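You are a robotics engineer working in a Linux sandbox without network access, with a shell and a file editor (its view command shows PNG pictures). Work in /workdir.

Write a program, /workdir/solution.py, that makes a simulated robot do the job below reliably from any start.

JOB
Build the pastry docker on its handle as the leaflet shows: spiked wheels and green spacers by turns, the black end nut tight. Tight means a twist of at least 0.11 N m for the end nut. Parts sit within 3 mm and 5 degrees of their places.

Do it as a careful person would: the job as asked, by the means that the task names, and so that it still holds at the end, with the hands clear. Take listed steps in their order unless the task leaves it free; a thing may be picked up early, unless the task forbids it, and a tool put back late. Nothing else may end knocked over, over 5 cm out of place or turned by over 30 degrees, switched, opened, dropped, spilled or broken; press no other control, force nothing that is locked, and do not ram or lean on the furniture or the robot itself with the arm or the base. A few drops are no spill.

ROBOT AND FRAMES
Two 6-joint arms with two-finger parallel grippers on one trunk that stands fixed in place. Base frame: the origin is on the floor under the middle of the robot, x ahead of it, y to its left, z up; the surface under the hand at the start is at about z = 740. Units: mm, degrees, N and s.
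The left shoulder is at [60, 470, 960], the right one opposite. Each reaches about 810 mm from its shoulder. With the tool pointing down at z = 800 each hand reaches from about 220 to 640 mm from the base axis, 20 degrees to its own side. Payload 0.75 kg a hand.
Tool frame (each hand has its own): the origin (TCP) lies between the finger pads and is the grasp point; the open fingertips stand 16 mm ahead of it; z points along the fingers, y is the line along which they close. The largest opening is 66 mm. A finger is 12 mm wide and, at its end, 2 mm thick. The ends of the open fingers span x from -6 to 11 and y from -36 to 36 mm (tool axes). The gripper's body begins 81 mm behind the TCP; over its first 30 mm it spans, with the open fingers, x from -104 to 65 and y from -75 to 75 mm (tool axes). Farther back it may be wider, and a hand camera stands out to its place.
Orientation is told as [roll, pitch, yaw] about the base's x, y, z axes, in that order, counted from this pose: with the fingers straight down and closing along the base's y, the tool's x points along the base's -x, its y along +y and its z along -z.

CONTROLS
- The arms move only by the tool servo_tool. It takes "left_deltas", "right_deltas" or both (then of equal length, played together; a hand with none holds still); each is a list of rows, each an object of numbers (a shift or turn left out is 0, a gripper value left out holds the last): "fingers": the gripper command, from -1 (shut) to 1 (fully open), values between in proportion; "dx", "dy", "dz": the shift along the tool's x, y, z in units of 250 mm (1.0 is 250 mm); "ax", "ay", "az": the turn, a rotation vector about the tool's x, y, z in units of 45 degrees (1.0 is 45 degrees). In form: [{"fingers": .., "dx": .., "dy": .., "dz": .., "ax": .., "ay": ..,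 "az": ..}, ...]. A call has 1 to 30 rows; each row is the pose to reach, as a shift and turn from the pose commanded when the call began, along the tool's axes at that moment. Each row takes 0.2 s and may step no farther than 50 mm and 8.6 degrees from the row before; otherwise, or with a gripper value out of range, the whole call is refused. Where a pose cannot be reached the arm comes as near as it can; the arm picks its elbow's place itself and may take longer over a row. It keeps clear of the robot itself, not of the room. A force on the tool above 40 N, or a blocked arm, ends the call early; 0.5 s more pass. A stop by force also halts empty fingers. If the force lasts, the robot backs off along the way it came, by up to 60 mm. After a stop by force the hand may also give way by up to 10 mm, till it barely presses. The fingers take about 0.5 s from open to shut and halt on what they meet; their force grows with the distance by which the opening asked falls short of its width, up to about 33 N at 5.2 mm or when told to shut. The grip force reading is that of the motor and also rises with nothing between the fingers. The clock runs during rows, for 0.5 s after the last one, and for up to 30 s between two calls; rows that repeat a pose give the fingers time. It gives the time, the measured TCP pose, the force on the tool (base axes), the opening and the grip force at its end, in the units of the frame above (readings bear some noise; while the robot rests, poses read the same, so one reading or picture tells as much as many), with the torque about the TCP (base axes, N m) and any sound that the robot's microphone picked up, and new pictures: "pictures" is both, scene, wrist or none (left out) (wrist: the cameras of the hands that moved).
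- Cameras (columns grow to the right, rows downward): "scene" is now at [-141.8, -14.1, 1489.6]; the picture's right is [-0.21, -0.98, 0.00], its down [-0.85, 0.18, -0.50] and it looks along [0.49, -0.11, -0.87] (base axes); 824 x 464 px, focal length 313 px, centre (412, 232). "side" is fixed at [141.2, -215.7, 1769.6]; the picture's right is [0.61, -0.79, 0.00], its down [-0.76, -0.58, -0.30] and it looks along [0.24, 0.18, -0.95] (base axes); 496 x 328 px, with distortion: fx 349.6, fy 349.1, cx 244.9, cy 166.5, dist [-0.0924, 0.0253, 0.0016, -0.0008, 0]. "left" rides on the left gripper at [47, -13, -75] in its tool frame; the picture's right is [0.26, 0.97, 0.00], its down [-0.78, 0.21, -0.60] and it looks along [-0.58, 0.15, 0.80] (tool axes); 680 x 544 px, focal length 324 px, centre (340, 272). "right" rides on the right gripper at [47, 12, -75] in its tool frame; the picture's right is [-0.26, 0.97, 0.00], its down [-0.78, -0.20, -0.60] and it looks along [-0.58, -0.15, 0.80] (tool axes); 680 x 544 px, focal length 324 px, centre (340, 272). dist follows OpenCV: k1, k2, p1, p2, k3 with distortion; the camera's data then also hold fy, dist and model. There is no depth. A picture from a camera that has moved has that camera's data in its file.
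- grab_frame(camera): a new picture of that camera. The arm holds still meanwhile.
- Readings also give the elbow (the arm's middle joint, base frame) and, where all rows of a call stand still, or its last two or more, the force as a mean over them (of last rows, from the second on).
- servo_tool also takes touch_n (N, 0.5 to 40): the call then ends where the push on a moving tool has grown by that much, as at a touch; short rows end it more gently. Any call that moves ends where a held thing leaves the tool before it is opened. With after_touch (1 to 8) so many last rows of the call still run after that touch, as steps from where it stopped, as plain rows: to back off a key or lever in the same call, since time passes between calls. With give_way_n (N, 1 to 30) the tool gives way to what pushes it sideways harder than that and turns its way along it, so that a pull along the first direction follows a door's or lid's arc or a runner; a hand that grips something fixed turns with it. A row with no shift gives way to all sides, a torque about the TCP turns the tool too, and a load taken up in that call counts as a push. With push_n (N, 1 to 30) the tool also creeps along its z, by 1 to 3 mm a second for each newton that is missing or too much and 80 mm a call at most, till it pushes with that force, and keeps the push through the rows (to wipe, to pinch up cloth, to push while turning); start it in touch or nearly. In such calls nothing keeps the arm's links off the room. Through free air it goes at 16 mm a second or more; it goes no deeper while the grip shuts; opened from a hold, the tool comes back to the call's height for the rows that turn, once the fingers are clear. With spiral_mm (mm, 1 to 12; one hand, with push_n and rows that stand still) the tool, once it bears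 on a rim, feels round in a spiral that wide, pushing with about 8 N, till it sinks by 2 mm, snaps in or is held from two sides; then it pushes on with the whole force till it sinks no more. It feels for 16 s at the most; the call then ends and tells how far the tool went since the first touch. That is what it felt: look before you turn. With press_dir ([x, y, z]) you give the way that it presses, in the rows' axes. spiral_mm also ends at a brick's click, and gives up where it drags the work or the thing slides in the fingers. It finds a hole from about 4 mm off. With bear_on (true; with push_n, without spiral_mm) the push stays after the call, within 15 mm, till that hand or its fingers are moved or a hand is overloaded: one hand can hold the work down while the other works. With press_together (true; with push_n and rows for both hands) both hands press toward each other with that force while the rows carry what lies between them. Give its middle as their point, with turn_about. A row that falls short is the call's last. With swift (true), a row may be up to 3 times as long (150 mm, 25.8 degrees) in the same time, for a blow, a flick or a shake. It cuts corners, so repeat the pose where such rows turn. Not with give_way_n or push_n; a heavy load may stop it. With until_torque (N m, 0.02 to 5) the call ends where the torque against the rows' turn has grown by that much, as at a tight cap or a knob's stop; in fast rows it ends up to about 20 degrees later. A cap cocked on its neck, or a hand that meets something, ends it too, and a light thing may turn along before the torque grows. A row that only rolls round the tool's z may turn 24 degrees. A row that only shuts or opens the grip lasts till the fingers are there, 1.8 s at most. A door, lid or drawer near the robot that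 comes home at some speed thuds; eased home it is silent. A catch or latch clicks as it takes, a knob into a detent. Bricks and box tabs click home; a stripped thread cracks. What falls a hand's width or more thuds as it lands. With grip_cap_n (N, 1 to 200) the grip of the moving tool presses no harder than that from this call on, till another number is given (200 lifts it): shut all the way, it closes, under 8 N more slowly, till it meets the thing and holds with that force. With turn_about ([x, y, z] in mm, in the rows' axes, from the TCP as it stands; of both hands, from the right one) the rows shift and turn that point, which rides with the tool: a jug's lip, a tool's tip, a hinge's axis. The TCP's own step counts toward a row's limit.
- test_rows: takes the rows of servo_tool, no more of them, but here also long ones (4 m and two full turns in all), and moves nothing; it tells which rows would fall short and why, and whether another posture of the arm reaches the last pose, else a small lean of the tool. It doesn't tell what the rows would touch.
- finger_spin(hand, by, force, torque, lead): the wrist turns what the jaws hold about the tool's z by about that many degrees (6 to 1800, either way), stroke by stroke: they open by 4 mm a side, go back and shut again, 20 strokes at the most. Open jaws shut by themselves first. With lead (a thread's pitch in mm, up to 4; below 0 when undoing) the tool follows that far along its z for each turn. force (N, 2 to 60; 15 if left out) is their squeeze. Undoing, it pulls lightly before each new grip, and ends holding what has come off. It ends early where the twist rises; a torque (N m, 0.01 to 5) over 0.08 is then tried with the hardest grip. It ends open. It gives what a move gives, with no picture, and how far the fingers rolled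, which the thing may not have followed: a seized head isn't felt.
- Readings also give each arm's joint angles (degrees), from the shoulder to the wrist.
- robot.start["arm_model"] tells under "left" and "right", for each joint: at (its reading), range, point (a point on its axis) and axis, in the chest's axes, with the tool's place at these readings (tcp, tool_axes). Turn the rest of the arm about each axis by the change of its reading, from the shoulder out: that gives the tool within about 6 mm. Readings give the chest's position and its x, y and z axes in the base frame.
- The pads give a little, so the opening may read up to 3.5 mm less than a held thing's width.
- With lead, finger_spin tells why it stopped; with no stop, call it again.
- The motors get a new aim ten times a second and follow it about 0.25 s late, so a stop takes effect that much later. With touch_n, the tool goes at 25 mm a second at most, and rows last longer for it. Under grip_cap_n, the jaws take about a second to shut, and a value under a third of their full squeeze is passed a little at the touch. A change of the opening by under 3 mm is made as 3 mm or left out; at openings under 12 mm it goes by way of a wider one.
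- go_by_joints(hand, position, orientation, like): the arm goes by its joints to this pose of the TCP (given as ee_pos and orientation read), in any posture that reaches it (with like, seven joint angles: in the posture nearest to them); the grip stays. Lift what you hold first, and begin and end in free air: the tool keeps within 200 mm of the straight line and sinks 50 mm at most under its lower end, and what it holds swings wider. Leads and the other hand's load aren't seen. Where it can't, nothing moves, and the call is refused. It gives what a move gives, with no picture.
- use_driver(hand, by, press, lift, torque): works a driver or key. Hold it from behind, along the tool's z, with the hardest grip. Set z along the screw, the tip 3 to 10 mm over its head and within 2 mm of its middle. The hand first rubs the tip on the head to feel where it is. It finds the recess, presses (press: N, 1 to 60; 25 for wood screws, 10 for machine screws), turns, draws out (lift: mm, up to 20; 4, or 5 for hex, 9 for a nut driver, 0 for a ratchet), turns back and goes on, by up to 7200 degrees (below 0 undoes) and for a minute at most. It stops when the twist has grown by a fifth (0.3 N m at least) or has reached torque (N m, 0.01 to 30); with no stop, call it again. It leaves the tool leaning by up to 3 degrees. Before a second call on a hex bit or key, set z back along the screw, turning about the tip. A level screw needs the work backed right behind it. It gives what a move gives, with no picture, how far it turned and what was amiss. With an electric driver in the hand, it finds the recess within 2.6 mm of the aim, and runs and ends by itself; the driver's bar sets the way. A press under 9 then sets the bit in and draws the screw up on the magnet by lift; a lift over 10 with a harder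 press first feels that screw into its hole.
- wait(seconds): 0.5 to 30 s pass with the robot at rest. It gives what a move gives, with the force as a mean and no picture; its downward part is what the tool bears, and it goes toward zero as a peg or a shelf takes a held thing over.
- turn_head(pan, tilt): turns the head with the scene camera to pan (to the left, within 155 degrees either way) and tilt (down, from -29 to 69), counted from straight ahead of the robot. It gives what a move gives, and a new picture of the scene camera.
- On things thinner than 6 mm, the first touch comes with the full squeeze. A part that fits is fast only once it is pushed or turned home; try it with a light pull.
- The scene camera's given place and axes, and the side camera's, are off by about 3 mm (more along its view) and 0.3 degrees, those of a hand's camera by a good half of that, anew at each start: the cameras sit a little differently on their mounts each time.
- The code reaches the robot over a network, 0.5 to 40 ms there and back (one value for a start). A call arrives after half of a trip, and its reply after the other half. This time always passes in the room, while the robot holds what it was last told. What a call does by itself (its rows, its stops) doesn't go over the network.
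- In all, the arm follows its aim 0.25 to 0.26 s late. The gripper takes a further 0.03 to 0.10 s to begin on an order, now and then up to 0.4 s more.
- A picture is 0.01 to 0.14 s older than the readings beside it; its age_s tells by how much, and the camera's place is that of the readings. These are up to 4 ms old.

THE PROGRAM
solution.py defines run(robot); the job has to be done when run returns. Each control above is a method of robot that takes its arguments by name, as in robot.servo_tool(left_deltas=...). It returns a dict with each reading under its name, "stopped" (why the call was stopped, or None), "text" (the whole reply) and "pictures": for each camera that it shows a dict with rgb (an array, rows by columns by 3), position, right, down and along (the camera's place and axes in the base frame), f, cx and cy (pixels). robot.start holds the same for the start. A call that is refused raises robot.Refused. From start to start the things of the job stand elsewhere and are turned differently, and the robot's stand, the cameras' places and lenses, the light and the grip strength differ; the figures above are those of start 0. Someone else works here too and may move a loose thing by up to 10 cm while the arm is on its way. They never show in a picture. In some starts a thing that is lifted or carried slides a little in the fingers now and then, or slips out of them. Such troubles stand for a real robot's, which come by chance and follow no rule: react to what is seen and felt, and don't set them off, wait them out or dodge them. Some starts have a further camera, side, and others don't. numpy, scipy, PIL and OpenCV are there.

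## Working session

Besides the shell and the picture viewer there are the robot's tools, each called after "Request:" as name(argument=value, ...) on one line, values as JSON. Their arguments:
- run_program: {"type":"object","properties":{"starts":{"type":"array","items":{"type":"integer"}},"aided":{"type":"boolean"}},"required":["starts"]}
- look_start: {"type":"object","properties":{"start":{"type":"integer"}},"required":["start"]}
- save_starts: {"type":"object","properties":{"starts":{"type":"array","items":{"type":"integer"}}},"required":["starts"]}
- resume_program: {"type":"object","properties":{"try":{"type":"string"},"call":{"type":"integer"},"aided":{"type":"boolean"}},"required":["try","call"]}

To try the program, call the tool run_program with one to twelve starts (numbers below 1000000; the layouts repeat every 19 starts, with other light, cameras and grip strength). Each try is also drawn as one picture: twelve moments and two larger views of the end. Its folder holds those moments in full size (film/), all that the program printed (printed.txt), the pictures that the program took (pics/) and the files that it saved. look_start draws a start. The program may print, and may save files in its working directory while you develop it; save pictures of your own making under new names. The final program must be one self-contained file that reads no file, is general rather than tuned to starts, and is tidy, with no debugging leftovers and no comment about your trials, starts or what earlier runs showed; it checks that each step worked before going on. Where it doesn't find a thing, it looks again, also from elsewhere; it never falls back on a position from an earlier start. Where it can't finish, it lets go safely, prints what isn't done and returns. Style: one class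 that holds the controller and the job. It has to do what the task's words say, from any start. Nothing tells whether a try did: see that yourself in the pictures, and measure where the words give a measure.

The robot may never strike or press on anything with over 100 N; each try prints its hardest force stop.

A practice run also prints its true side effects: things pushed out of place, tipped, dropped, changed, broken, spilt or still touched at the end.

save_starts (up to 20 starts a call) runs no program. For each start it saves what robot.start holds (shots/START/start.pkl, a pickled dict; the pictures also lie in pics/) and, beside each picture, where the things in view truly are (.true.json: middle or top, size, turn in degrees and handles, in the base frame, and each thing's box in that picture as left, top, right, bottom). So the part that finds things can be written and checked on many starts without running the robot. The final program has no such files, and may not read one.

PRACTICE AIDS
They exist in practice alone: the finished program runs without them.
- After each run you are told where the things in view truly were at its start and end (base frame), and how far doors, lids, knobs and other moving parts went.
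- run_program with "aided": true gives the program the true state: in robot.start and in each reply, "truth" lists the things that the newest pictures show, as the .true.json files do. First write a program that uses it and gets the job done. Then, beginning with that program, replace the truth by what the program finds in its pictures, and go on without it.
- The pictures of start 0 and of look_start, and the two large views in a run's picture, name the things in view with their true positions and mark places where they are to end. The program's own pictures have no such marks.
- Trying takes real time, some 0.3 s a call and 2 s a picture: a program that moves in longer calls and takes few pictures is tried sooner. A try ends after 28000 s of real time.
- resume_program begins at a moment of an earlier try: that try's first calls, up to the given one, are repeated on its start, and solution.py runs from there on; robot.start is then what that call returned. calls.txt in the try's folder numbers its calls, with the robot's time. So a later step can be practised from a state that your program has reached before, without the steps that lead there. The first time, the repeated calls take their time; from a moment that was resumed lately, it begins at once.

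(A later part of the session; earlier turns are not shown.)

```bash
cd /workdir && cat src/20_kin.py src/30_vision.py
```

```text
    # ------------------------------------------------------------ kinematics

    def make_arm(self, hand):
        start = self.robot.start
        model = start["arm_model"][hand]
        chest = pose(start["chest position"], np.array(start["chest axes"]).T)
        axes = np.array(model["axis"])[JOINTS] @ chest[:3, :3].T
        left, _, right = np.linalg.svd(np.array(model["tool_axes"]).T)
        arm = Record(hand=hand, side=1 if hand == "left" else -1, zero=np.array(model["at"])[JOINTS],
                     limits=np.array(model["range"])[JOINTS], points=carry(chest, model["point"])[JOINTS],
                     axes=axes / np.linalg.norm(axes, axis=1)[:, None], home=chest @ pose(model["tcp"], left @ right),
                     errors=slice(6 * HANDS.index(hand), 6 * HANDS.index(hand) + 6),
                     lag=np.zeros(6), held=None, fingers=1.0)
        arm.shoulder = arm.points[1]
        arm.wrist = carry(inverse(arm.home), arm.points[4])
        arm.given_mount = inverse(self.read_pose(start, hand)) @ self.camera_pose(start["pictures"][hand])
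        arm.mount = arm.given_mount
        return arm

    @staticmethod
    def read_pose(reply, hand):
        roll, pitch, yaw = reply[hand + "_orientation"]
        return pose(reply[hand + "_ee_pos"], tool_axes(yaw, pitch, roll))

    @staticmethod
    def camera_pose(picture):
        left, _, right = np.linalg.svd(np.array([picture["right"], picture["down"], picture["along"]]).T)
        return pose(picture["position"], left @ right)

    @staticmethod
    def forward(arm, joints, about=None):
        """The tool's pose and, per degree of each joint, the motion of a point that rides on it."""
        frame, axes, points = np.eye(4), np.zeros((6, 3)), np.zeros((6, 3))
        for k, angle in enumerate(joints - arm.zero):
            axes[k], points[k] = frame[:3, :3] @ arm.axes[k], carry(frame, arm.points[k])
            turn = rotation(arm.axes[k] * angle)
            frame = frame @ pose(arm.points[k] - turn @ arm.points[k], turn)
        tool = frame @ arm.home
        lever = (tool[:3, 3] if about is None else about) - points
        return tool, np.vstack([np.radians(np.cross(axes, lever)).T, axes.T])

    def solve(self, arm, goal, seed):
        """The joint angles near the seed that give a pose, or None."""
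        joints = np.array(seed, float)
        for _ in range(40):
            tool, jacobian = self.forward(arm, joints)
            miss = difference(goal, tool)
            if np.abs(miss).max() < 0.01:
                return joints
            step = np.linalg.solve(jacobian.T @ jacobian + 1e-5 * np.eye(6), jacobian.T @ miss)
            joints += step / max(1.0, np.abs(step[:5]).max() / 15, abs(step[5]) / 45)
            joints[2] = max(joints[2], 14.0)
        return None

    def motors_for(self, arm, goal):
        """The motor angles that put the tool at a true pose, or None where that is out of easy reach."""
        wrist = carry(goal, arm.wrist) - arm.shoulder
        if not 170 < np.linalg.norm(wrist) < 591:
            return None
        swing = -arm.side * heading(wrist)
        joints = self.solve(arm, goal, (swing, 30, 70, 0, 80, swing + arm.side * heading(-goal[:3, 0])))
        if joints is None:
            return None
        joints[5] = (joints[5] + 180) % 360 - 180
        motors = joints - self.state[arm.errors]
        inside = (motors > arm.limits[:, 0] + 4) & (motors < arm.limits[:, 1] - 4)
        return motors if inside.all() and abs(motors[3]) < 80 and motors[4] > 20 else None

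    def tool(self, arm, motors=None):
        """The tool's true pose."""
        return self.forward(arm, (arm.motors if motors is None else motors) + self.state[arm.errors])[0]

    # ------------------------------------------------------------ motion

    def note(self, reply):
        self.reply = reply
        for hand, arm in self.arms.items():
            rough = np.array(reply[hand + "_joint angles"], float)[JOINTS]
            exact = self.solve(arm, self.read_pose(reply, hand), rough)
            arm.motors = rough if exact is None else exact
            arm.opening, arm.squeeze = reply[hand + "_opening"], reply[hand + "_grasp_force"]
            arm.force = np.array(reply[hand + "_wrist_force"], float)
        return reply

    def follow(self, arm, path, settle=0, **options):
        """Drives the motors through a list of angles, one row each, leading every joint by its friction."""
        path = list(path)
        while path:
            before, command = arm.motors, arm.motors + arm.lag
            origin = inverse(self.forward(arm, command)[0])
            reached, lag, rows, last = before, arm.lag, [], np.eye(4)
            while path and len(rows) < 24:
                goal = path.pop(0)
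                way = np.sign(goal - reached) * (np.abs(goal - reached) > 0.06)
                lag = np.where(way == 0, lag, way * np.maximum(DEAD_BAND, way * lag))
                reached = np.where(way == 0, reached, goal)
                command = reached + lag
                step = origin @ self.forward(arm, command)[0]
                gap = difference(step, last)
                count = int(max(np.linalg.norm(gap[:3]) / 48, np.linalg.norm(gap[3:]) / 8.4)) + 1
                rows += [self.row(arm, nudged(last, gap[:3] * k / count, gap[3:] * k / count))
                         for k in range(1, count + 1)]
                last = step
            rows += [] if path else rows[-1:] * settle
            reply = self.note(self.robot.servo_tool(**{arm.hand + "_deltas": rows}, **options))
            if reply["stopped"]:
                arm.lag = np.zeros(6)
                return reply["stopped"]
            moved = np.abs(arm.motors - before) > 0.5
            lag = np.clip(command - arm.motors, -DEAD_BAND - 0.3, DEAD_BAND + 0.3)
            arm.lag = np.where(moved & (way != 0), lag + 0.5 * (way * DEAD_BAND - lag), lag)
        return None

    @staticmethod
    def row(arm, step):
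        numbers = np.r_[step[:3, 3] / 250, rotation_vector(step) / 45]
        return dict(zip(("dx", "dy", "dz", "ax", "ay", "az"), numbers.tolist()), fingers=float(arm.fingers))

    def line(self, arm, motors, goal, pace):
        """Motor angles along a straight line to a true pose, a pace apart."""
        start, errors = self.tool(arm, motors), self.state[arm.errors]
        gap = difference(goal, start)
        count = int(max(np.linalg.norm(gap[:3]) / pace, np.linalg.norm(gap[3:]) / 6)) + 1
        path = []
        for k in range(1, count + 1):
            joints = self.solve(arm, nudged(start, gap[:3] * k / count, gap[3:] * k / count), motors + errors)
            if joints is None:
                raise Trouble(f"the {arm.hand} arm cannot reach that far")
            motors = joints - errors
            path.append(motors)
        return path

    def sweep(self, arm, motors, goal, pace):
        """Motor angles along an even turn of all joints, a pace apart."""
        gap = difference(self.tool(arm, goal), self.tool(arm, motors))
        turn = max(np.linalg.norm(gap[3:]), np.abs(goal - motors).max())
        count = int(max(np.linalg.norm(gap[:3]) / pace, turn / 7)) + 1
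        return [motors + (goal - motors) * k / count for k in range(1, count + 1)]

    def slide(self, arm, goal, pace=15.0, **options):
        return self.follow(arm, self.line(arm, arm.motors, goal, pace), **options)

    def place_exactly(self, arm, goal, within, tries=6):
        """Corrects the tool until it is within (sideways, vertical) mm of the goal."""
        for attempt in range(tries + 1):
            miss = difference(goal, self.tool(arm))
            if np.hypot(*miss[:2]) < within[0] and abs(miss[2]) < within[1] and np.abs(miss[3:]).max() < 1.2:
                return True
            if attempt < tries:
                self.slide(arm, goal, 10.0)
        return False

    def set_fingers(self, arm, opening, **options):
        arm.fingers = 2 * opening / FULL_OPENING - 1
        rows = [{"fingers": float(arm.fingers)}]
        return self.note(self.robot.servo_tool(**{arm.hand + "_deltas": rows}, **options))

    # ------------------------------------------------------------ outlines in a picture

    def make_view(self, arm, picture):
        rgb = np.asarray(picture["rgb"], np.float32)
        motors = self.solve(arm, self.camera_pose(picture) @ inverse(arm.given_mount), arm.motors)
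        grey = rgb.mean(axis=2)
        view = Record(rgb=rgb, focal=picture["f"], centre=np.array([picture["cx"], picture["cy"]]),
                      motors=arm.motors if motors is None else motors,
                      shades={"bright": grey, "dark": -grey, "not_blue": -rgb[..., 2], "any": rgb,
                              "green": rgb[..., 1] - 1.25 * rgb[..., 0] + 120})
        self.aim_view(arm, view)
        return view

    def aim_view(self, arm, view):
        view.tool = self.tool(arm, view.motors)
        view.camera = view.tool @ arm.mount

    @staticmethod
    def project(view, points):
        local = (points - view.camera[:3, 3]) @ view.camera[:3, :3]
        depth = np.maximum(local[..., 2], 1.0)
        return view.centre + view.focal * local[..., :2] / depth[..., None], depth

    def cover(self, view, bodies, margin=0):
        """The mask of the pixels that convex bodies hide."""
        mask = np.zeros(view.rgb.shape[:2], np.uint8)
        for body in bodies:
            pixels, depth = self.project(view, body)
            if (depth > 1).sum() > 2:
                hull = cv2.convexHull(np.round((pixels[depth > 1] - 0.5) * 16).astype(np.int32))
                cv2.fillConvexPoly(mask, hull, 1, shift=4)
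        if margin:
            mask = cv2.dilate(mask, cv2.getStructuringElement(cv2.MORPH_ELLIPSE, (2 * margin + 1,) * 2))
        return mask > 0

    def outline(self, view, bodies, hidden):
        """Points on the visible outer edge of convex bodies, with their pixels and outward normals."""
        points, normals = [np.zeros((0, 3))], [np.zeros((0, 2))]
        for body in bodies:
            pixels, depth = self.project(view, body)
            if depth.min() < 5:
                continue
            first = cv2.convexHull(pixels.astype(np.float32), returnPoints=False)[:, 0]
            second = np.roll(first, -1)
            side = pixels[second] - pixels[first]
            length = np.linalg.norm(side, axis=1) + 1e-9
            ends = np.cumsum(length)
            along = np.arange(0.5, ends[-1], np.clip(ends[-1] / 250, 1.5, 4))
            k = np.searchsorted(ends, along)
            share = 1 - (ends[k] - along) / length[k]
            share = share * depth[first[k]] / (share * depth[first[k]] + (1 - share) * depth[second[k]])
            points.append(body[first[k]] + (body[second[k]] - body[first[k]]) * share[:, None])
            normals.append(side[k, ::-1] * (1, -1) / length[k, None])
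        points, normals = np.vstack(points), np.vstack(normals)
        pixels = self.project(view, points)[0]
        beyond = np.floor(pixels + 2 * normals).astype(int)
        keep = ((beyond >= 5) & (beyond < np.array(hidden.shape[::-1]) - 5)).all(axis=1)
        keep[keep] = ~(hidden | self.cover(view, bodies))[beyond[keep, 1], beyond[keep, 0]]
        return points[keep], pixels[keep], normals[keep]

    @staticmethod
    def edge_strength(shade, places, normals):
        """By how much, and by what share, a shade falls along normals; of a colour, how it changes."""
        inner, outer = (cv2.remap(shade, (places - 0.5 + way * normals).astype(np.float32), None, cv2.INTER_LINEAR,
                                  borderMode=cv2.BORDER_REPLICATE) for way in (-1, 1))
        fall, level = inner - outer, np.maximum(np.abs(inner), np.abs(outer)) + 10
        if shade.ndim == 3:
            fall, level = np.sqrt(np.mean(fall ** 2, axis=2)), level.mean(axis=2)
        return fall, fall / level

    def find_edges(self, shade, pixels, normals, reach):
        """Along each normal, where the strongest edge lies, and its contrast."""
        steps, rows = np.arange(-reach - 0.5, reach + 0.6, 0.5), np.arange(len(pixels))
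        fall, contrast = self.edge_strength(shade, pixels[:, None] + normals[:, None] * steps[:, None], normals[:, None])
        best = 1 + (fall * (1 - 0.3 * (steps / steps[-1]) ** 2))[:, 1:-1].argmax(axis=1)
        before, peak, after = fall[rows, best - 1], fall[rows, best], fall[rows, best + 1]
        fine = np.clip(0.5 * (before - after) / np.minimum(before - 2 * peak + after, -1e-6), -1, 1)
        return steps[best] + 0.5 * fine, np.where(peak >= 0.9 * np.maximum(before, after), contrast[rows, best], 0)

    def search(self, view, points, normals, shifts, shade="any"):
        """Of many shifts of some edge points, the one with the most edge under them, and how much."""
        places = self.project(view, points + shifts[:, None])[0]
        contrast = np.maximum(self.edge_strength(view.shades[shade], places, normals)[1], 0)
        score = np.mean(contrast ** 2 / (contrast ** 2 + 0.12 ** 2), axis=1)
        return shifts[score.argmax()], score.max()

    def fit(self, view, bodies, guess, shade, hidden, spread, reaches=(5, 3, 2, 2)):
        """Moves a model from a guessed pose until its outline lies on the picture's edges.

        The result holds the pose, the share of the outline that has an edge under it, and what the
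        edges alone say about a further shift and turn (information and pull)."""
        frame, swell = guess, 0.0
        prior = np.diag(1 / np.r_[spread, 0.3] ** 2)
        for reach in reaches:
            points, pixels, normals = self.outline(view, [carry(frame, body) for body in bodies], hidden)
            if len(points) < 15:
                return None
            offset, contrast = self.find_edges(view.shades[shade], pixels, normals, reach)
            depth = self.project(view, points)[1]
            slope = np.c_[normals, -((pixels - view.centre) * normals).sum(axis=1) / view.focal]
            slope = slope * (view.focal / depth)[:, None] @ view.camera[:3, :3].T
            jacobian = np.c_[slope, np.radians(np.cross(points - frame[:3, 3], slope)), np.ones(len(points))]
            drift, step = np.r_[difference(frame, guess), swell], np.zeros(7)
            for scale in (reach, 0.5 * reach, 0.3 * reach):
                miss = offset - swell - jacobian @ step
                weight = (contrast > 0.05) / (1 + (miss / scale) ** 2) ** 2 / (0.09 * max(1.0, len(points) / 40))
                information = jacobian.T @ (jacobian * weight[:, None])
                step = np.linalg.solve(information + prior, jacobian.T @ (weight * (offset - swell)) - prior @ drift)
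            miss = offset - swell - jacobian @ step
            frame, swell = nudged(frame, step[:3], step[3:6]), swell + step[6]
        pull = jacobian.T @ (weight * miss)
        share = information[:6, 6] / (information[6, 6] + prior[6, 6])
        support = np.mean((np.abs(miss) < 0.7 + 0.2 * view.focal / depth) & (contrast > 0.05))
        return Record(pose=frame, count=len(points), support=support,
< truncated lines 273-311 >
...with a mask of what is seen well."""
        x, y = np.meshgrid(np.arange(140.0, 760), np.arange(-580.0, 400), indexing="ij")
        points = np.stack([x, y, np.full_like(x, TABLE + 6)], axis=-1)
        pixels, depth = self.project(view, points)
        pixels = (pixels - 0.5).astype(np.float32)
        rgb = cv2.remap(cv2.GaussianBlur(view.rgb, (0, 0), 0.6), pixels, None, cv2.INTER_LINEAR)
        ray = points - view.camera[:3, 3]
        steep = -ray[..., 2] / np.linalg.norm(ray, axis=-1)
        seen = (cv2.remap((~hidden).astype(np.uint8), pixels, None, cv2.INTER_NEAREST) > 0)
        seen &= (depth > 1) & (steep > 0.5) & (view.focal * steep / depth > 0.45)
        if seen.any():
            grey = rgb.mean(axis=2)
            plain = seen & (grey >= np.median(grey[seen]))
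            rgb = rgb / np.maximum(np.median(rgb[plain] / (grey[plain, None] + 1), axis=0), 0.3)
        return Record(rgb=rgb.astype(np.float32), seen=seen, points=points)

    def spot_parts(self, table):
        """Rough (kind, place, yaw) of whatever looks like a wheel, a spacer or the nut."""
        x, y = np.meshgrid(np.arange(-27.0, 28), np.arange(-27.0, 28), indexing="ij")
        radius, angle = np.hypot(x, y), np.arctan2(y, x)

        def mean(image, low, high, wave=1.0):
            ring = (radius >= low) & (radius <= high)
            return cv2.filter2D(image, -1, (ring * wave / ring.sum()).astype(np.float32))

        seen, grey = table.seen.astype(np.float32), table.rgb.mean(axis=2) + 1
        detail = (grey / cv2.GaussianBlur(grey, (0, 0), 3) - 1) * seen
        spikes = mean(detail, 20, 25.5, np.cos(12 * angle)) + 1j * mean(detail, 20, 25.5, np.sin(12 * angle))
        green = (table.rgb[..., 1] - table.rgb[..., [0, 2]].max(axis=2)) / (table.rgb[..., 1] + 15) * seen
        tint = np.ptp(table.rgb, axis=2) / (grey + 20)
        around = mean(grey * seen, 17, 21) / np.maximum(mean(seen, 17, 21), 0.1)
        scores = {
            "wheel": np.abs(spikes) / np.sqrt(np.abs(mean(detail ** 2, 20, 25.5)) + 4e-4) / 0.3,
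            "spacer": (mean(green, 4, 9) - 1.5 * np.abs(mean(green, 15, 19))) / 0.09,
            "nut": (1 - mean(grey, 0, 11) / (around + 1) - mean(tint, 0, 11)) / 0.3,
        }
        spots = []
        for name, score in scores.items():
            size = KINDS[name].radius
            score = score * (mean(seen, 0, size) > (0.7 if name == "wheel" else 0.85))
            peaks = np.argwhere((score > 1) & (score == ndimage.maximum_filter(score, 31)))
            for i, j in sorted(peaks, key=lambda peak: -score[tuple(peak)])[:10]:
                spots.append((name, table.points[i, j] - (0, 0, 6), np.degrees(np.angle(spikes[i, j])) / 12))
        return spots

    def spot_cradle(self, view, hidden):
        """The rough x, y and yaw of the brown cradle, or None."""
        red, blue = view.rgb[..., 0], view.rgb[..., 2]
        warmth = (red - blue) / (red + blue + 20)
        brown = np.clip((warmth - np.median(warmth[~hidden])) / 0.12, 0, 1).astype(np.float32)
        brown = cv2.GaussianBlur(np.where(hidden, np.float32(0.5), brown), (0, 0), 2)
        inside = np.vstack([box(range(-18, 90, 12), (-24, 24), (10,)), box(range(104, 185, 16), (-17, 17), (80,))])
        outside = np.vstack([box(range(-18, 90, 12), (-42, 42), (5,)), box((-37,), range(-24, 25, 8), (5,))])
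        places = box(np.arange(200, 560, 4), np.arange(-380, 60, 4), (TABLE,))
        best = (0.6, None)
        for yaw in range(-30, 31, 3):
            score = 0
            for points, sign in ((inside, 1), (outside, -1)):
                pixels = self.project(view, places[:, None] + points @ rotation((0, 0, yaw)).T)[0]
                score = score + sign * cv2.remap(brown, pixels.astype(np.float32), None, cv2.INTER_LINEAR,
                                                 borderValue=0.5).mean(axis=1)
            if score.max() > best[0]:
                best = (score.max(), np.r_[places[score.argmax(), :2], yaw])
        return best[1]

    # ------------------------------------------------------------ the map

    def start_estimate(self, arm):
        """Joint errors turn the hand by some degrees, but shift it by little."""
        shift = self.forward(arm, arm.motors, about=carry(self.tool(arm), (0, 0, -60)))[1][:3]
        information = np.diag(1 / np.array([1.0, 2.5, 3, 3, 3.5, 3.5]) ** 2) + shift.T @ shift / 7 ** 2
        self.covariance[arm.errors, arm.errors] = np.linalg.inv(information)
        arm.last_look = arm.motors
        arm.calibrated = self.calibrate_camera(arm, self.robot.start["pictures"][arm.hand])

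    def cradle(self):
        return pose((*self.state[12:14], TABLE), rotation((0, 0, self.state[14])))

    def place_of(self, part):
        return np.r_[self.state[part.slots], TABLE]

    def loosen(self, slots, values, spread):
        """Starts the estimate of a thing's place afresh."""
        self.state[slots] = values
        self.covariance[slots, :] = self.covariance[:, slots] = 0
        self.covariance[slots, slots] = spread ** 2

    def add_part(self, name, place, yaw=0.0):
        size = len(self.state)
        self.state, self.covariance = np.r_[self.state, 0, 0], np.pad(self.covariance, (0, 2))
        part = Record(slots=[size, size + 1], kind=name, yaw=yaw, seen=0, failures=0)
        self.loosen(part.slots, place[:2], 60.0)
        self.parts.append(part)
        return part

    def drop_part(self, part):
        self.parts = [other for other in self.parts if other is not part]

    def update_map(self, arm, view, sightings):
        """The map as corrected by fitted poses, each given as (slots, fit, least error in 6 axes).

        A sighting without slots only says that its thing lies on the table. The result also tells
        how badly each sighting disagrees with the corrected map, and where it then lies."""
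        self.aim_view(arm, view)
        seen = [inverse(view.tool) @ found.pose for _, found, _ in sightings]
        prior, state = self.state.copy(), self.state.copy()
        for _ in range(4):
            information, pull, misfits, poses = np.zeros_like(self.covariance), np.zeros_like(state), [], []
            joints = view.motors + state[arm.errors]
            for (slots, found, floor), local in zip(sightings, seen):
                measured = self.forward(arm, joints)[0] @ local
                x, y, yaw = np.r_[state[slots], np.r_[measured[:2, 3], heading(measured[:3, 0])][len(slots):]]
                miss = difference(pose((x, y, TABLE), rotation((0, 0, yaw))), measured)
                jacobian = np.zeros((6, len(state)))
                jacobian[:, arm.errors] = -self.forward(arm, joints, about=measured[:3, 3])[1]
                jacobian[[0, 1, 5][:len(slots)], slots] = 1
                floor = np.array(floor, float)
                floor[[0, 1, 5][len(slots):]] = 1e3
                soften = np.linalg.inv(np.eye(6) + found.information * np.square(floor))
                weight = soften @ found.information
                force = soften @ found.pull - weight @ miss
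                information += jacobian.T @ weight @ jacobian
                pull += jacobian.T @ force
                misfits.append(force @ np.linalg.solve(weight + 1e-3 * np.eye(6), force))
                poses.append(measured)
            covariance = np.linalg.solve(np.eye(len(state)) + self.covariance @ information, self.covariance)
            state = prior + covariance @ (pull + information @ (state - prior))
        return Record(state=state, covariance=(covariance + covariance.T) / 2, misfits=misfits, poses=poses)

    def adopt(self, arm, view, update):
        self.state, self.covariance = update.state, update.covariance
        self.aim_view(arm, view)

    def find_parts(self, arm, view, table, hidden):
        """The parts whose outlines fit the picture and that lie on one table with each other."""
        finds = []
        for name, place, yaw in self.spot_parts(table):
            kind = KINDS[name]
            distance = np.linalg.norm(place - view.camera[:3, 3])
            found = self.fit(view, kind.bodies, pose(place, rotation((0, 0, yaw))), kind.shade, hidden,
                             (0.05 * distance,) * 3 + (3, 3, 5), (2 + int(900 / distance), 3, 2, 2))
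            if found and found.support > kind.support and abs(found.pose[2, 3] - TABLE) < 0.1 * distance:
                finds.append(Record(kind=name, fit=found, floor=(0.2 + distance / 700,) * 3 + (kind.tilt_floor,) * 3))
        while finds:
            level = self.update_map(arm, view, [([], find.fit, find.floor) for find in finds])
            if max(level.misfits) < 16:
                eye = (self.forward(arm, view.motors + level.state[arm.errors])[0] @ arm.mount)[:3, 3]
                for find, frame in zip(finds, level.poses):
                    ray = frame[:3, 3] - eye
                    find.place = (eye + ray * (TABLE - eye[2]) / ray[2])[:2]
                break
            del finds[int(np.argmax(level.misfits))]
        return finds

    def match(self, finds):
        """Gives each find its part in the map, allowing for one small common shift, or a new part."""
        known, best = list(self.parts), (0.0, {})
        gaps = {(i, j): self.place_of(part)[:2] - find.place for i, find in enumerate(finds)
                for j, part in enumerate(known) if part.kind == find.kind}
        for shift in gaps.values():
            pairs = {}
            for i, j in sorted(gaps, key=lambda pair: np.linalg.norm(gaps[pair] - shift)):
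                near = np.linalg.norm(gaps[i, j] - shift) < KINDS[finds[i].kind].radius + 8
                if near and i not in pairs and j not in pairs.values():
                    pairs[i] = j
            score = len(pairs) - (np.linalg.norm(shift) / 30) ** 2
            best = max(best, (score, pairs), key=lambda option: option[0])
        for i, find in enumerate(finds):
            find.part = known[best[1][i]] if i in best[1] else self.add_part(find.kind, find.place)

    def see_parts(self, arm, view, hidden):
        """Finds the loose parts in a picture, matches them to the map and corrects it."""
        table = self.table_image(view, hidden)
        finds = self.find_parts(arm, view, table, hidden)
        self.match(finds)
        while finds:
            update = self.update_map(arm, view, [(find.part.slots, find.fit, find.floor) for find in finds])
            worst = finds[int(np.argmax(update.misfits))]
            if max(update.misfits) < 25:
                self.adopt(arm, view, update)
                for find, frame in zip(finds, update.poses):
                    find.part.yaw = heading(frame[:3, 0])
                    find.part.seen += 1
                break
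            if worst.part.seen:
                worst.part.seen = 0
                self.loosen(worst.part.slots, worst.place, 60.0)
            else:
                finds = [find for find in finds if find is not worst]
                self.drop_part(worst.part)
        clear = cv2.erode(table.seen.astype(np.uint8), np.ones((61, 61), np.uint8), borderValue=0)
        for part in self.parts:
            i, j = np.round(self.place_of(part) - table.points[0, 0])[:2].astype(int)
            in_view = 0 <= i < clear.shape[0] and 0 <= j < clear.shape[1] and clear[i, j]
            if in_view and not any(find.part is part for find in finds):
                part.seen = min(part.seen, 2) - 1
                if part.seen <= 0:
                    self.drop_part(part)
        return [find.part for find in finds]

    def see_cradle(self, arm, view, hidden):
        """Fits the cradle's outline and corrects the map by it. Tells whether that worked."""
        slots = [12, 13, 14]
        if not self.cradle_found:
            rough = self.spot_cradle(view, hidden)
            if rough is None:
                return False
            self.loosen(slots, rough, 60.0)
        hidden = hidden | self.cover(view, [carry(self.cradle(), body) for body in self.handle_bodies()], 3)
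        found = self.fit(view, CRADLE, self.cradle(), "not_blue", hidden, (6, 6, 6, 1.5, 1.5, 3), (12, 8, 5, 3, 2, 2))
        if not found or found.support < 0.65 or found.count < 50:
            return False
        update = self.update_map(arm, view, [(slots, found, (0.2, 0.2, 0.3, 0.1, 0.1, 0.1))])
        if update.misfits[0] > 40:
            return False
        self.adopt(arm, view, update)
        self.cradle_found = True
        return True

    def see_tip(self, arm, view):
        """Finds the axle's tip, which has some play, by its flat end and the shaft below it."""
        hidden = self.hand_cover(arm, view)
        low = max(self.stack_top(), SHOULDER - 25)
        bodies = [lathe([(2.15, AXLE_TIP)]), lathe([(3.0, AXLE_TIP - 2), (3.0, SHOULDER + 1)]),
                  lathe([(4.0, SHOULDER), (4.0, low)])][:3 if low < SHOULDER else 2]
        edges = [self.outline(view, [carry(self.cradle(), body) for body in group], hidden)
                 for group in (bodies[:1], bodies[:1], bodies[1:])]
        points, _, normals = (np.vstack(column) for column in zip(*edges))
        grid = np.arange(-6, 6.1, 0.2)
        shift, score = self.search(view, points, normals, box(grid, grid, (0,)))
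        if score > 0.5:
            self.tip = shift
        return score

    def see_held(self, arm, view):
        """Measures how the held part sits in the fingers. Tells whether that worked."""
        kind, hidden = KINDS[arm.held.kind], self.hand_cover(arm, view, with_part=False)
        guess = view.tool @ arm.held.grip
        points, _, normals = self.outline(view, [carry(guess, body) for body in kind.bodies], hidden)
        shifts = box(np.arange(-6, 6.1, 0.3), (-0.6, -0.3, 0, 0.3, 0.6), (-2, 0, 2, 4)) @ view.tool[:3, :3].T
        guess = nudged(guess, self.search(view, points, normals, shifts)[0])
        found = self.fit(view, kind.bodies, guess, "any", hidden, (1.5, 1.5, 1.5, 2, 2, 3), (4, 3, 2, 2))
        if found and found.support > 0.6:
            arm.held.grip = inverse(view.tool) @ found.pose
            return True
        return False

    def snap(self, arm):
        return self.make_view(arm, self.robot.grab_frame(camera=arm.hand)["pictures"][arm.hand])

    def look(self, arm):
        """Takes a picture with a hand's camera and brings the map up to date with it."""
        view = self.snap(arm)
        travel = np.abs(view.motors - arm.last_look)
        drift = np.full(len(self.state), 0.5 ** 2)
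        drift[:15] = 0
        drift[arm.errors] = 0.03 ** 2 + (0.02 * np.minimum(travel, 40)) ** 2 + (0.01 * np.linalg.norm(travel[:5])) ** 2
        self.covariance += np.diag(drift)
        arm.last_look = view.motors
        hand = self.hand_cover(arm, view)
        view.parts = self.see_parts(arm, view, hand | self.cradle_cover(view, CRADLE + self.handle_bodies(), 2))
        view.shows_cradle = not arm.held and self.see_cradle(arm, view, hand)
        return view
```

```bash
cd /workdir && cat src/40_plan.py src/50_job.py; cat dev/wrap.py dev/x1.py
```

```text
    # ------------------------------------------------------------ planning

    def clearance(self, arm, tool, opening, besides=None):
        """How far the hand, its load and the forearm stay from all things but one part."""
        fingers = np.vstack([(body[:, None] * share + body * (1 - share)).reshape(-1, 3)
                             for body in finger_bodies(opening) for share in (0.15, 0.4)])
        load = carry(arm.held.grip, drum(arm.held.kind)) if arm.held else np.zeros((0, 3))
        wrist = carry(tool, arm.wrist)
        forearm = np.linspace(wrist, (wrist + arm.shoulder) / 2, 12) - (0, 0, 40)
        points = np.vstack([carry(tool, np.vstack([HAND, fingers, load])), forearm])
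        gaps = [gap_to_box(points, DECK) - 5]
        for part in self.parts:
            if part is not besides:
                offset, kind = points - self.place_of(part), KINDS[part.kind]
                gaps.append(np.hypot(np.maximum(np.hypot(offset[:, 0], offset[:, 1]) - kind.radius, 0),
                                     np.maximum(offset[:, 2] - kind.height, 0)).min())
        if self.cradle_found:
            local = carry(inverse(self.cradle()), points)
            gaps += [gap_to_box(local, body) for body in CRADLE + self.handle_bodies()]
            foot = max(LEAFLET_FOOT, carry(inverse(self.cradle()), tool[:3, 3])[0] + 45)
            gaps.append((foot + LEAFLET_LEAN * local[:, 2] - local[:, 0]).min())
        return min(gaps)

    @staticmethod
    def grasp_pose(name, place, yaw, pitch):
        """The tool's pose with the fingertips just over the table, on either side of a part."""
        axes = tool_axes(yaw, pitch)
        height = TABLE + 1.0 - (box((-0.4, 9.4), (0,), (FINGERTIP,)) @ axes[2]).min()
        across = KINDS[name].seat - 0.06 * pitch
        along = (TABLE + 5 - height - across * axes[2, 0]) / axes[2, 2]
        return pose((*(place - axes @ (across, 0, along))[:2], height), axes)

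    def grasp_cost(self, arm, name, tool, besides=None):
        """What a cramped or stretched grasp costs; endless where it cannot be done."""
        if self.motors_for(arm, tool) is None or self.motors_for(arm, nudged(tool, (0, 0, HOVER))) is None:
            return np.inf
        room = self.clearance(arm, tool, KINDS[name].opening, besides)
        stretch = np.linalg.norm(carry(tool, arm.wrist) - arm.shoulder)
        return np.inf if room < 3 else 4 * max(0, 14 - room) + max(0, stretch - 570)

    def plan_grasp(self, part, former=None):
        """The cheapest way to take a part, or None. Only an upright right hand goes on to the axle."""
        yaws = np.arange(-90.0, 91, 15)
        if part.kind == "wheel":
            yaws = np.arange(-90.0, 91, 30) + part.yaw % 30 - 15      # each finger between two spikes
        options = []
        for arm in self.arms.values():
            for pitch in (0, 12, -12, 22, -22, 30, -30, -36):
                for yaw in yaws:
                    direct = arm.hand == "right" and pitch == 0
                    cost = (0 if direct else 35) + 0.8 * abs(pitch) + 0.12 * abs(yaw + 25 * arm.side * (not direct))
                    if former and former.arm is arm and former.pitch == pitch and abs(former.yaw - yaw) < 10:
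                        cost -= 12
                    options.append(Record(part=part, arm=arm, yaw=yaw, pitch=pitch, direct=direct, cost=cost))
        best = Record(cost=np.inf)
        for option in sorted(options, key=lambda option: option.cost):
            if option.cost >= best.cost:
                break
            option.tool = self.grasp_pose(part.kind, self.place_of(part), option.yaw, option.pitch)
            option.cost += self.grasp_cost(option.arm, part.kind, option.tool, part)
            best = min(best, option, key=lambda option: option.cost)
        return best if np.isfinite(best.cost) else None

    def plan_relay(self, grasp):
        """Where and how to set a held part down so that the right hand can take it upright."""
        name, best = grasp.part.kind, (np.inf, None)
        places = box(np.arange(262, 480, 15), np.arange(-330, 40, 15), (TABLE,))
        ways = np.linalg.norm(places - self.tool(grasp.arm)[:3, 3], axis=1) / 20
        for way, place in sorted(zip(ways, places), key=lambda option: option[0]):
            if way >= best[0]:
                break
            tool = self.grasp_pose(name, place, grasp.yaw, grasp.pitch)
            cost = way + self.grasp_cost(self.arms["right"], name, self.grasp_pose(name, place, 0, 0))
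            cost += self.grasp_cost(grasp.arm, name, tool) if cost < best[0] else 0
            best = min(best, (cost, place), key=lambda option: option[0])
        if best[1] is None:
            raise Trouble(f"there is no free place to set a {name} down")
        return best[1]

    def overhead(self, arm, tool):
        """The pose above this one at the height of travel, drawn in where the arm is too short."""
        raised = nudged(tool, (0, 0, max(0.0, TRAVEL_HEIGHT - tool[2, 3])))
        wrist = carry(raised, arm.wrist) - arm.shoulder
        return nudged(raised, -wrist * (1, 1, 0) * max(0.0, 1.1 - 1.1 * 585 / np.linalg.norm(wrist)))

    def travel(self, arm, goal):
        """Takes the tool to a pose: directly where the way is clear, else over the top of everything."""
        ends = [self.motors_for(arm, tool) for tool in (goal, self.overhead(arm, goal))]
        if ends[0] is None or ends[1] is None:
            raise Trouble(f"the {arm.hand} arm cannot reach that far")
        path = self.sweep(arm, arm.motors, ends[0], 25)
        if min(self.clearance(arm, self.tool(arm, motors), arm.opening) for motors in path) < 12:
            path = self.line(arm, arm.motors, self.overhead(arm, self.tool(arm)), 25)
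            path += self.sweep(arm, path[-1], ends[1], 30)
            path += self.line(arm, path[-1], goal, 25)
        return self.follow(arm, path, settle=1)

    def make_room(self, arm):
        """Parks the other arm on its own side."""
        other = self.arms["left" if arm.hand == "right" else "right"]
        parked = pose((270, 340 * other.side, 980), tool_axes(0))
        if np.linalg.norm(difference(self.tool(other), parked)[:3]) > 40:
            self.follow(other, self.line(other, other.motors, self.overhead(other, self.tool(other)), 25))
            self.travel(other, parked)

    # ------------------------------------------------------------ the job

    def survey(self, hand):
        """Looks the table over from a few places."""
        arm = self.arms[hand]
        self.make_room(arm)
        for x, y, z, yaw, pitch in SURVEY[hand]:
            self.travel(arm, pose((x, y, z), tool_axes(yaw, pitch)))
            self.look(arm)

    def choose(self, name):
        grasps = [self.plan_grasp(part) for part in self.parts if part.kind == name]
        return min((grasp for grasp in grasps if grasp), default=None,
                   key=lambda grasp: grasp.cost + 30 * grasp.part.failures + 100 / (1 + grasp.part.seen) ** 2)

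    def pick(self, grasp):
        """Takes a part off the table. Returns the grasp that holds it, or None."""
        part, arm, kind = grasp.part, grasp.arm, KINDS[grasp.part.kind]
        self.make_room(arm)
        for height in (HOVER, kind.height + 14):
            self.travel(arm, nudged(grasp.tool, (0, 0, height)))
            if part not in self.look(arm).parts:
                return None
            former, grasp = grasp, self.plan_grasp(part, grasp)
            if not grasp or grasp.arm is not arm:
                return None
            if abs(arm.opening - kind.opening) > 3:
                self.set_fingers(arm, kind.opening)
        self.place_exactly(arm, nudged(grasp.tool, (0, 0, kind.height + 14)), (2.5, 6))
        self.slide(arm, grasp.tool, 6)
        self.place_exactly(arm, grasp.tool, (1.8, 1.0))
        self.set_fingers(arm, 0)
        grip = inverse(self.tool(arm)) @ pose(self.place_of(part), rotation((0, 0, part.yaw)))
        grip[1, 3] = 0
        if abs(arm.opening + 1.5 - 2 * kind.radius) > 4:
            self.set_fingers(arm, kind.opening)
            self.slide(arm, nudged(self.tool(arm), (0, 0, HOVER)))
            return None
        arm.held = Record(kind=part.kind, grip=grip)
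        self.drop_part(part)
        self.slide(arm, nudged(grasp.tool, (0, 0, 35)), 10, settle=1)
        self.see_held(arm, self.snap(arm))
        return grasp

    def hold_at(self, arm, place, yaw, pitch=0.0):
        """The tool's pose that has the held part's underside at a place."""
        axes = tool_axes(yaw, pitch)
        return pose(place - axes @ arm.held.grip[:3, 3], axes)

    def relay(self, grasp):
        """Sets the held part down where the right hand can take it upright."""
        arm, name = grasp.arm, grasp.part.kind
        place = self.plan_relay(grasp)
        self.travel(arm, self.hold_at(arm, place + (0, 0, 35), grasp.yaw, grasp.pitch))
        self.see_held(arm, self.look(arm))
        goal = self.hold_at(arm, place, grasp.yaw, grasp.pitch)
        self.slide(arm, goal, 6)
        self.place_exactly(arm, goal, (5, 1))
        self.set_fingers(arm, KINDS[name].opening)
        self.add_part(name, place)
        arm.held = None
        self.slide(arm, nudged(goal, (0, 0, HOVER)), settle=1)
        self.look(arm)

    def over_axle(self, arm, height):
        """The right hand's pose that has the held part, or one that it might hold, round the axle."""
        grip = arm.held.grip[:3, 3] if arm.held else (4, 0, FINGERTIP + 1)
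        lean = min(1.0, (height - COLLAR) / (AXLE_TIP - COLLAR))
        axes = tool_axes(self.state[14] + 15)
        return pose(carry(self.cradle(), (0, 0, height)) + lean * self.tip - axes @ grip, axes)

    def go_to_axle(self, arm):
        """Brings the hand over the axle, and with the posture the joint errors that were measured there."""
        self.travel(arm, self.over_axle(arm, AXLE_TIP + 24))
        for slots in (arm.errors, slice(12, 15)):
            self.state[slots] = self.state_at_axle[slots]

    def measure_axle(self):
        arm = self.arms["right"]
        self.travel(arm, self.over_axle(arm, AXLE_TIP + 50))
        for height in (24, 8):
            self.look(arm)
            self.slide(arm, self.over_axle(arm, AXLE_TIP + height), settle=1)
        view = self.look(arm)
        self.state_at_axle = self.state[:15].copy()
        self.see_tip(arm, view)

    def line_up(self, arm):
        self.go_to_axle(arm)
        self.slide(arm, self.over_axle(arm, AXLE_TIP + 11), 8, settle=1)
        self.see_held(arm, self.snap(arm))
        self.slide(arm, self.over_axle(arm, AXLE_TIP + 4), 4)
        self.place_exactly(arm, self.over_axle(arm, AXLE_TIP + 4), (1.3, 2.5))

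    def thread(self, arm):
        name = arm.held.kind
        self.line_up(arm)
        for height, pace in ((AXLE_TIP - 8, 3), (max(self.stack_top() + 2, 41), 9)):
            goal = self.over_axle(arm, height)
            self.slide(arm, goal, pace)
            if self.tool(arm)[2, 3] - goal[2, 3] > 4:
                raise Trouble("blocked")
        self.set_fingers(arm, FULL_OPENING)
        arm.held = None
        self.stack.append(name)
        self.slide(arm, self.over_axle(arm, AXLE_TIP + 8), 20, settle=1)
        self.see_tip(arm, self.snap(arm))

    def screw_on(self, arm):
        self.line_up(arm)
        self.slide(arm, self.over_axle(arm, AXLE_TIP - 4), 2)
        self.snap(arm)
        for _ in range(4):
            reply = self.note(self.robot.finger_spin(hand=arm.hand, by=1800, force=15, torque=0.2, lead=1.0))
            arm.lag = np.zeros(6)
            self.snap(arm)
            if reply["stopped"] or "twist" in reply["text"]:
                break
        arm.held = None
        self.stack.append("nut")
        self.set_fingers(arm, FULL_OPENING)
        self.slide(arm, nudged(self.tool(arm), (0, 0, 30)), 10, settle=1)
        self.snap(arm)

    def build(self):
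        for hand in reversed(HANDS):
            self.survey(hand)
        self.measure_axle()
        for name in ORDER:
            for attempt in range(6):
                grasp = self.choose(name)
                if not grasp:
                    raise Trouble(f"no {name} was found")
                held = self.pick(grasp)
                if not held:
                    grasp.part.failures += 1
                elif not held.direct:
                    self.relay(held)
                else:
                    (self.screw_on if name == "nut" else self.thread)(held.arm)
                    break


def run(robot):
    DockerBuilder(robot).build()


# ---------------------------------------------------------------- development wrapper
import pickle, copy, time, traceback
import builtins
LOG = open('log.txt', 'w')
def print(*a): builtins.print(*a, file=LOG, flush=True)
np.set_printoptions(suppress=True, linewidth=220, precision=1)
NAME = {'spiked wheel': 'wheel', 'green spacer': 'spacer', 'end nut': 'nut'}


class Spy:
    def __init__(s, robot):
        s.robot, s.start, s.Refused, s.n, s.truth, s.log = robot, robot.start, robot.Refused, 0, robot.start.get('truth'), []

    def __getattr__(s, name):
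        def call(**kw):
            s.n += 1
            reply = getattr(s.robot, name)(**kw)
            if name == 'grab_frame':
                s.truth = reply.get('truth'); s.picture = reply['pictures']
            elif name not in ('servo_tool',) or reply['stopped'] or 'sound' in reply or 'heard' in reply['text']:
                print(f'  [{s.n}] {name}', {k: v for k, v in kw.items() if 'deltas' not in k}, 'stopped:', reply['stopped'], '|', ' / '.join(l for l in reply['text'].split('\n') if not l.startswith(('left_', 'right_', 'chest', 'head', 'clock')))[:600])
            s.log.append((s.n, name, kw, {k: v for k, v in reply.items() if k not in ('pictures',)}))
            return reply
        return call


class Dev(DockerBuilder):
    def __init__(s, robot):
        s.looks = []; s.depth = 0
        super().__init__(Spy(robot))

    def say(s, *a):
        print(f"[{s.robot.n} t={s.reply['clock']:.0f}]", *a)

    def snapshot(s):
        return copy.deepcopy({k: v for k, v in s.__dict__.items() if k not in ('robot', 'looks', 'reply')})

    def snap(s, arm):
        before = s.snapshot()
        view = super().snap(arm)
        picture = s.robot.picture[arm.hand]
        s.looks.append(dict(n=s.robot.n, hand=arm.hand, state=before, truth=s.robot.truth, picture={k: v for k, v in picture.items() if k != 'rgb'}))
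        return view

    def flying(s):
        if not any(a.held for a in s.arms.values()): return ''
        c = [t for t in s.robot.log[-1][3].get('truth') or [] if t['name'] in NAME and t['centre'][2] > 750]
        return max(c, key=lambda t: t['centre'][2])['centre'] if c else ''

    def true_cradle(s):
        for t in s.robot.truth or []:
            if t['name'] == 'docker handle':
                a = np.radians(t['yaw'] + 90)
                return np.r_[np.array(t['centre'][:2]) - 83.6 * np.array([np.cos(a), np.sin(a)]), t['yaw'] + 90]

    def look(s, arm):
        before = s.tool(arm); t0 = time.process_time()
        view = super().look(arm)
        text = ''
        for p in view.parts:
            c = [s.place_of(p)[:2] - t['centre'][:2] for t in s.robot.truth or [] if NAME.get(t['name']) == p.kind]
            text += ' ' + p.kind[0] + (str(np.round(min(c, key=np.linalg.norm)).astype(int)) if c else '')
        c = s.true_cradle()
        s.say('look', arm.hand, 'at', s.tool(arm)[:3, 3], 'moved', difference(s.tool(arm), before), 'cradle', view.shows_cradle, '' if c is None else s.state[12:15] - c, text, 'map', ''.join(sorted(p.kind[0] for p in s.parts)), f'{time.process_time() - t0:.1f}s')
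        return view

    def see_held(s, arm, view):
        before = arm.held.grip
        ok = super().see_held(arm, view)
        s.say('  held', ok, arm.held.grip[:3, 3] if arm.held else None, 'change', difference(arm.held.grip, before) if arm.held else None, 'opening', arm.opening)
        return ok

    def see_tip(s, arm, view):
        r = super().see_tip(arm, view)
        s.say('  tip', s.tip, r, [(t['centre'], t.get('tilt')) for t in s.robot.truth or [] if t['name'] == 'docker handle'])
        return r

    def follow(s, arm, path, settle=0, **options):
        goal = s.tool(arm, path[-1]); n = len(path)
        r = super().follow(arm, path, settle, **options)
        if VERBOSE: s.say('  move', arm.hand, n, 'to', goal[:3, 3], 'miss', difference(s.tool(arm), goal), 'F', arm.force, r or '', options or '', s.flying())
        return r

    def set_fingers(s, arm, opening, **options):
        r = super().set_fingers(arm, opening, **options)
        if VERBOSE or opening == 0: s.say('  fingers', arm.hand, opening, '->', arm.opening, arm.squeeze, 'F', arm.force, r['stopped'] or '')
        return r

    def pick(s, grasp):
        s.say('PICK', grasp.part.kind, s.place_of(grasp.part)[:2], grasp.arm.hand, f'yaw {grasp.yaw:.0f} pitch {grasp.pitch} cost {grasp.cost:.0f}')
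        r = super().pick(grasp)
        s.say('picked' if r else 'PICK FAILED')
        return r


def announce(name):
    def method(s, *a, **k):
        s.say(name.upper())
        r = getattr(DockerBuilder, name)(s, *a, **k)
        s.say(name, '->', r)
        return r
    setattr(Dev, name, method)


for _name in ('relay', 'thread', 'screw_on', 'survey'):
    announce(_name)
VERBOSE = True


def run(robot):
    b = Dev(robot)
    try:
        b.build()
    except Exception:
        print(traceback.format_exc()); builtins.print(traceback.format_exc()[-200:])
    finally:
        pickle.dump(dict(looks=b.looks, log=b.robot.log, final=b.snapshot(), start={k: v for k, v in robot.start.items()}), open('log.pkl', 'wb'))


def resumed(robot, run, n):
    """A builder in the state that it had before picture n of an earlier try."""
    d = pickle.load(open(f'/workdir/runs/{run}/log.pkl', 'rb'))
    b = Dev.__new__(Dev)
    b.__dict__.update([l for l in d['looks'] if l['n'] == n][0]['state'])
    b.robot = Spy(robot); b.looks = []; b.robot.n = n - 1
    b.robot.log.append((0, 'start', {}, {k: v for k, v in robot.start.items() if k != 'pictures'}))
    b.note(robot.start)
    return b


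def finish(b):
    pickle.dump(dict(looks=b.looks, log=b.robot.log, final=b.snapshot(), start=None), open('log.pkl', 'wb'))

def run(robot):
    b = resumed(robot, '007_start1', 319); arm = b.arms['right']
    def nut():
        return [(t['centre'], t['yaw'], t.get('tilt')) for t in b.reply.get('truth') or [] if t['name'] in ('end nut', 'docker handle')]
    def roll(angle, step, hold=0, **kw):
        n = int(np.ceil(abs(angle) / step))
        rows = [{'az': angle * k / n / 45, 'fingers': float(arm.fingers)} for k in list(range(1, n + 1)) + [n] * hold]
        r = b.note(b.robot.servo_tool(right_deltas=rows, **kw))
        b.say('roll', angle, 'j6', round(arm.motors[5], 1), 'tool', b.tool(arm)[:3, 3], 'F', arm.force, 'T', r['right_wrist_torque'], 'open', arm.opening, arm.squeeze, r['stopped'], nut())
        return r
    try:
        b.see_held(arm, b.snap(arm))
        b.slide(arm, b.over_axle(arm, AXLE_TIP + 3), 4)
        b.place_exactly(arm, b.over_axle(arm, AXLE_TIP + 3), (1.0, 2.5))
        b.slide(arm, b.over_axle(arm, AXLE_TIP - 4), 2)
        roll(-165 - arm.motors[5], 15)
        for k in range(12):
            for part in range(2):
                r = roll(165, 15, until_torque=0.1)
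                if r['stopped']: break
            if r['stopped']: break
            b.set_fingers(arm, 36)
            roll(-165 - arm.motors[5], 23)
            b.set_fingers(arm, 0, grip_cap_n=12)
        b.snap(arm)
    except Exception:
        print(traceback.format_exc())
    finish(b)
```

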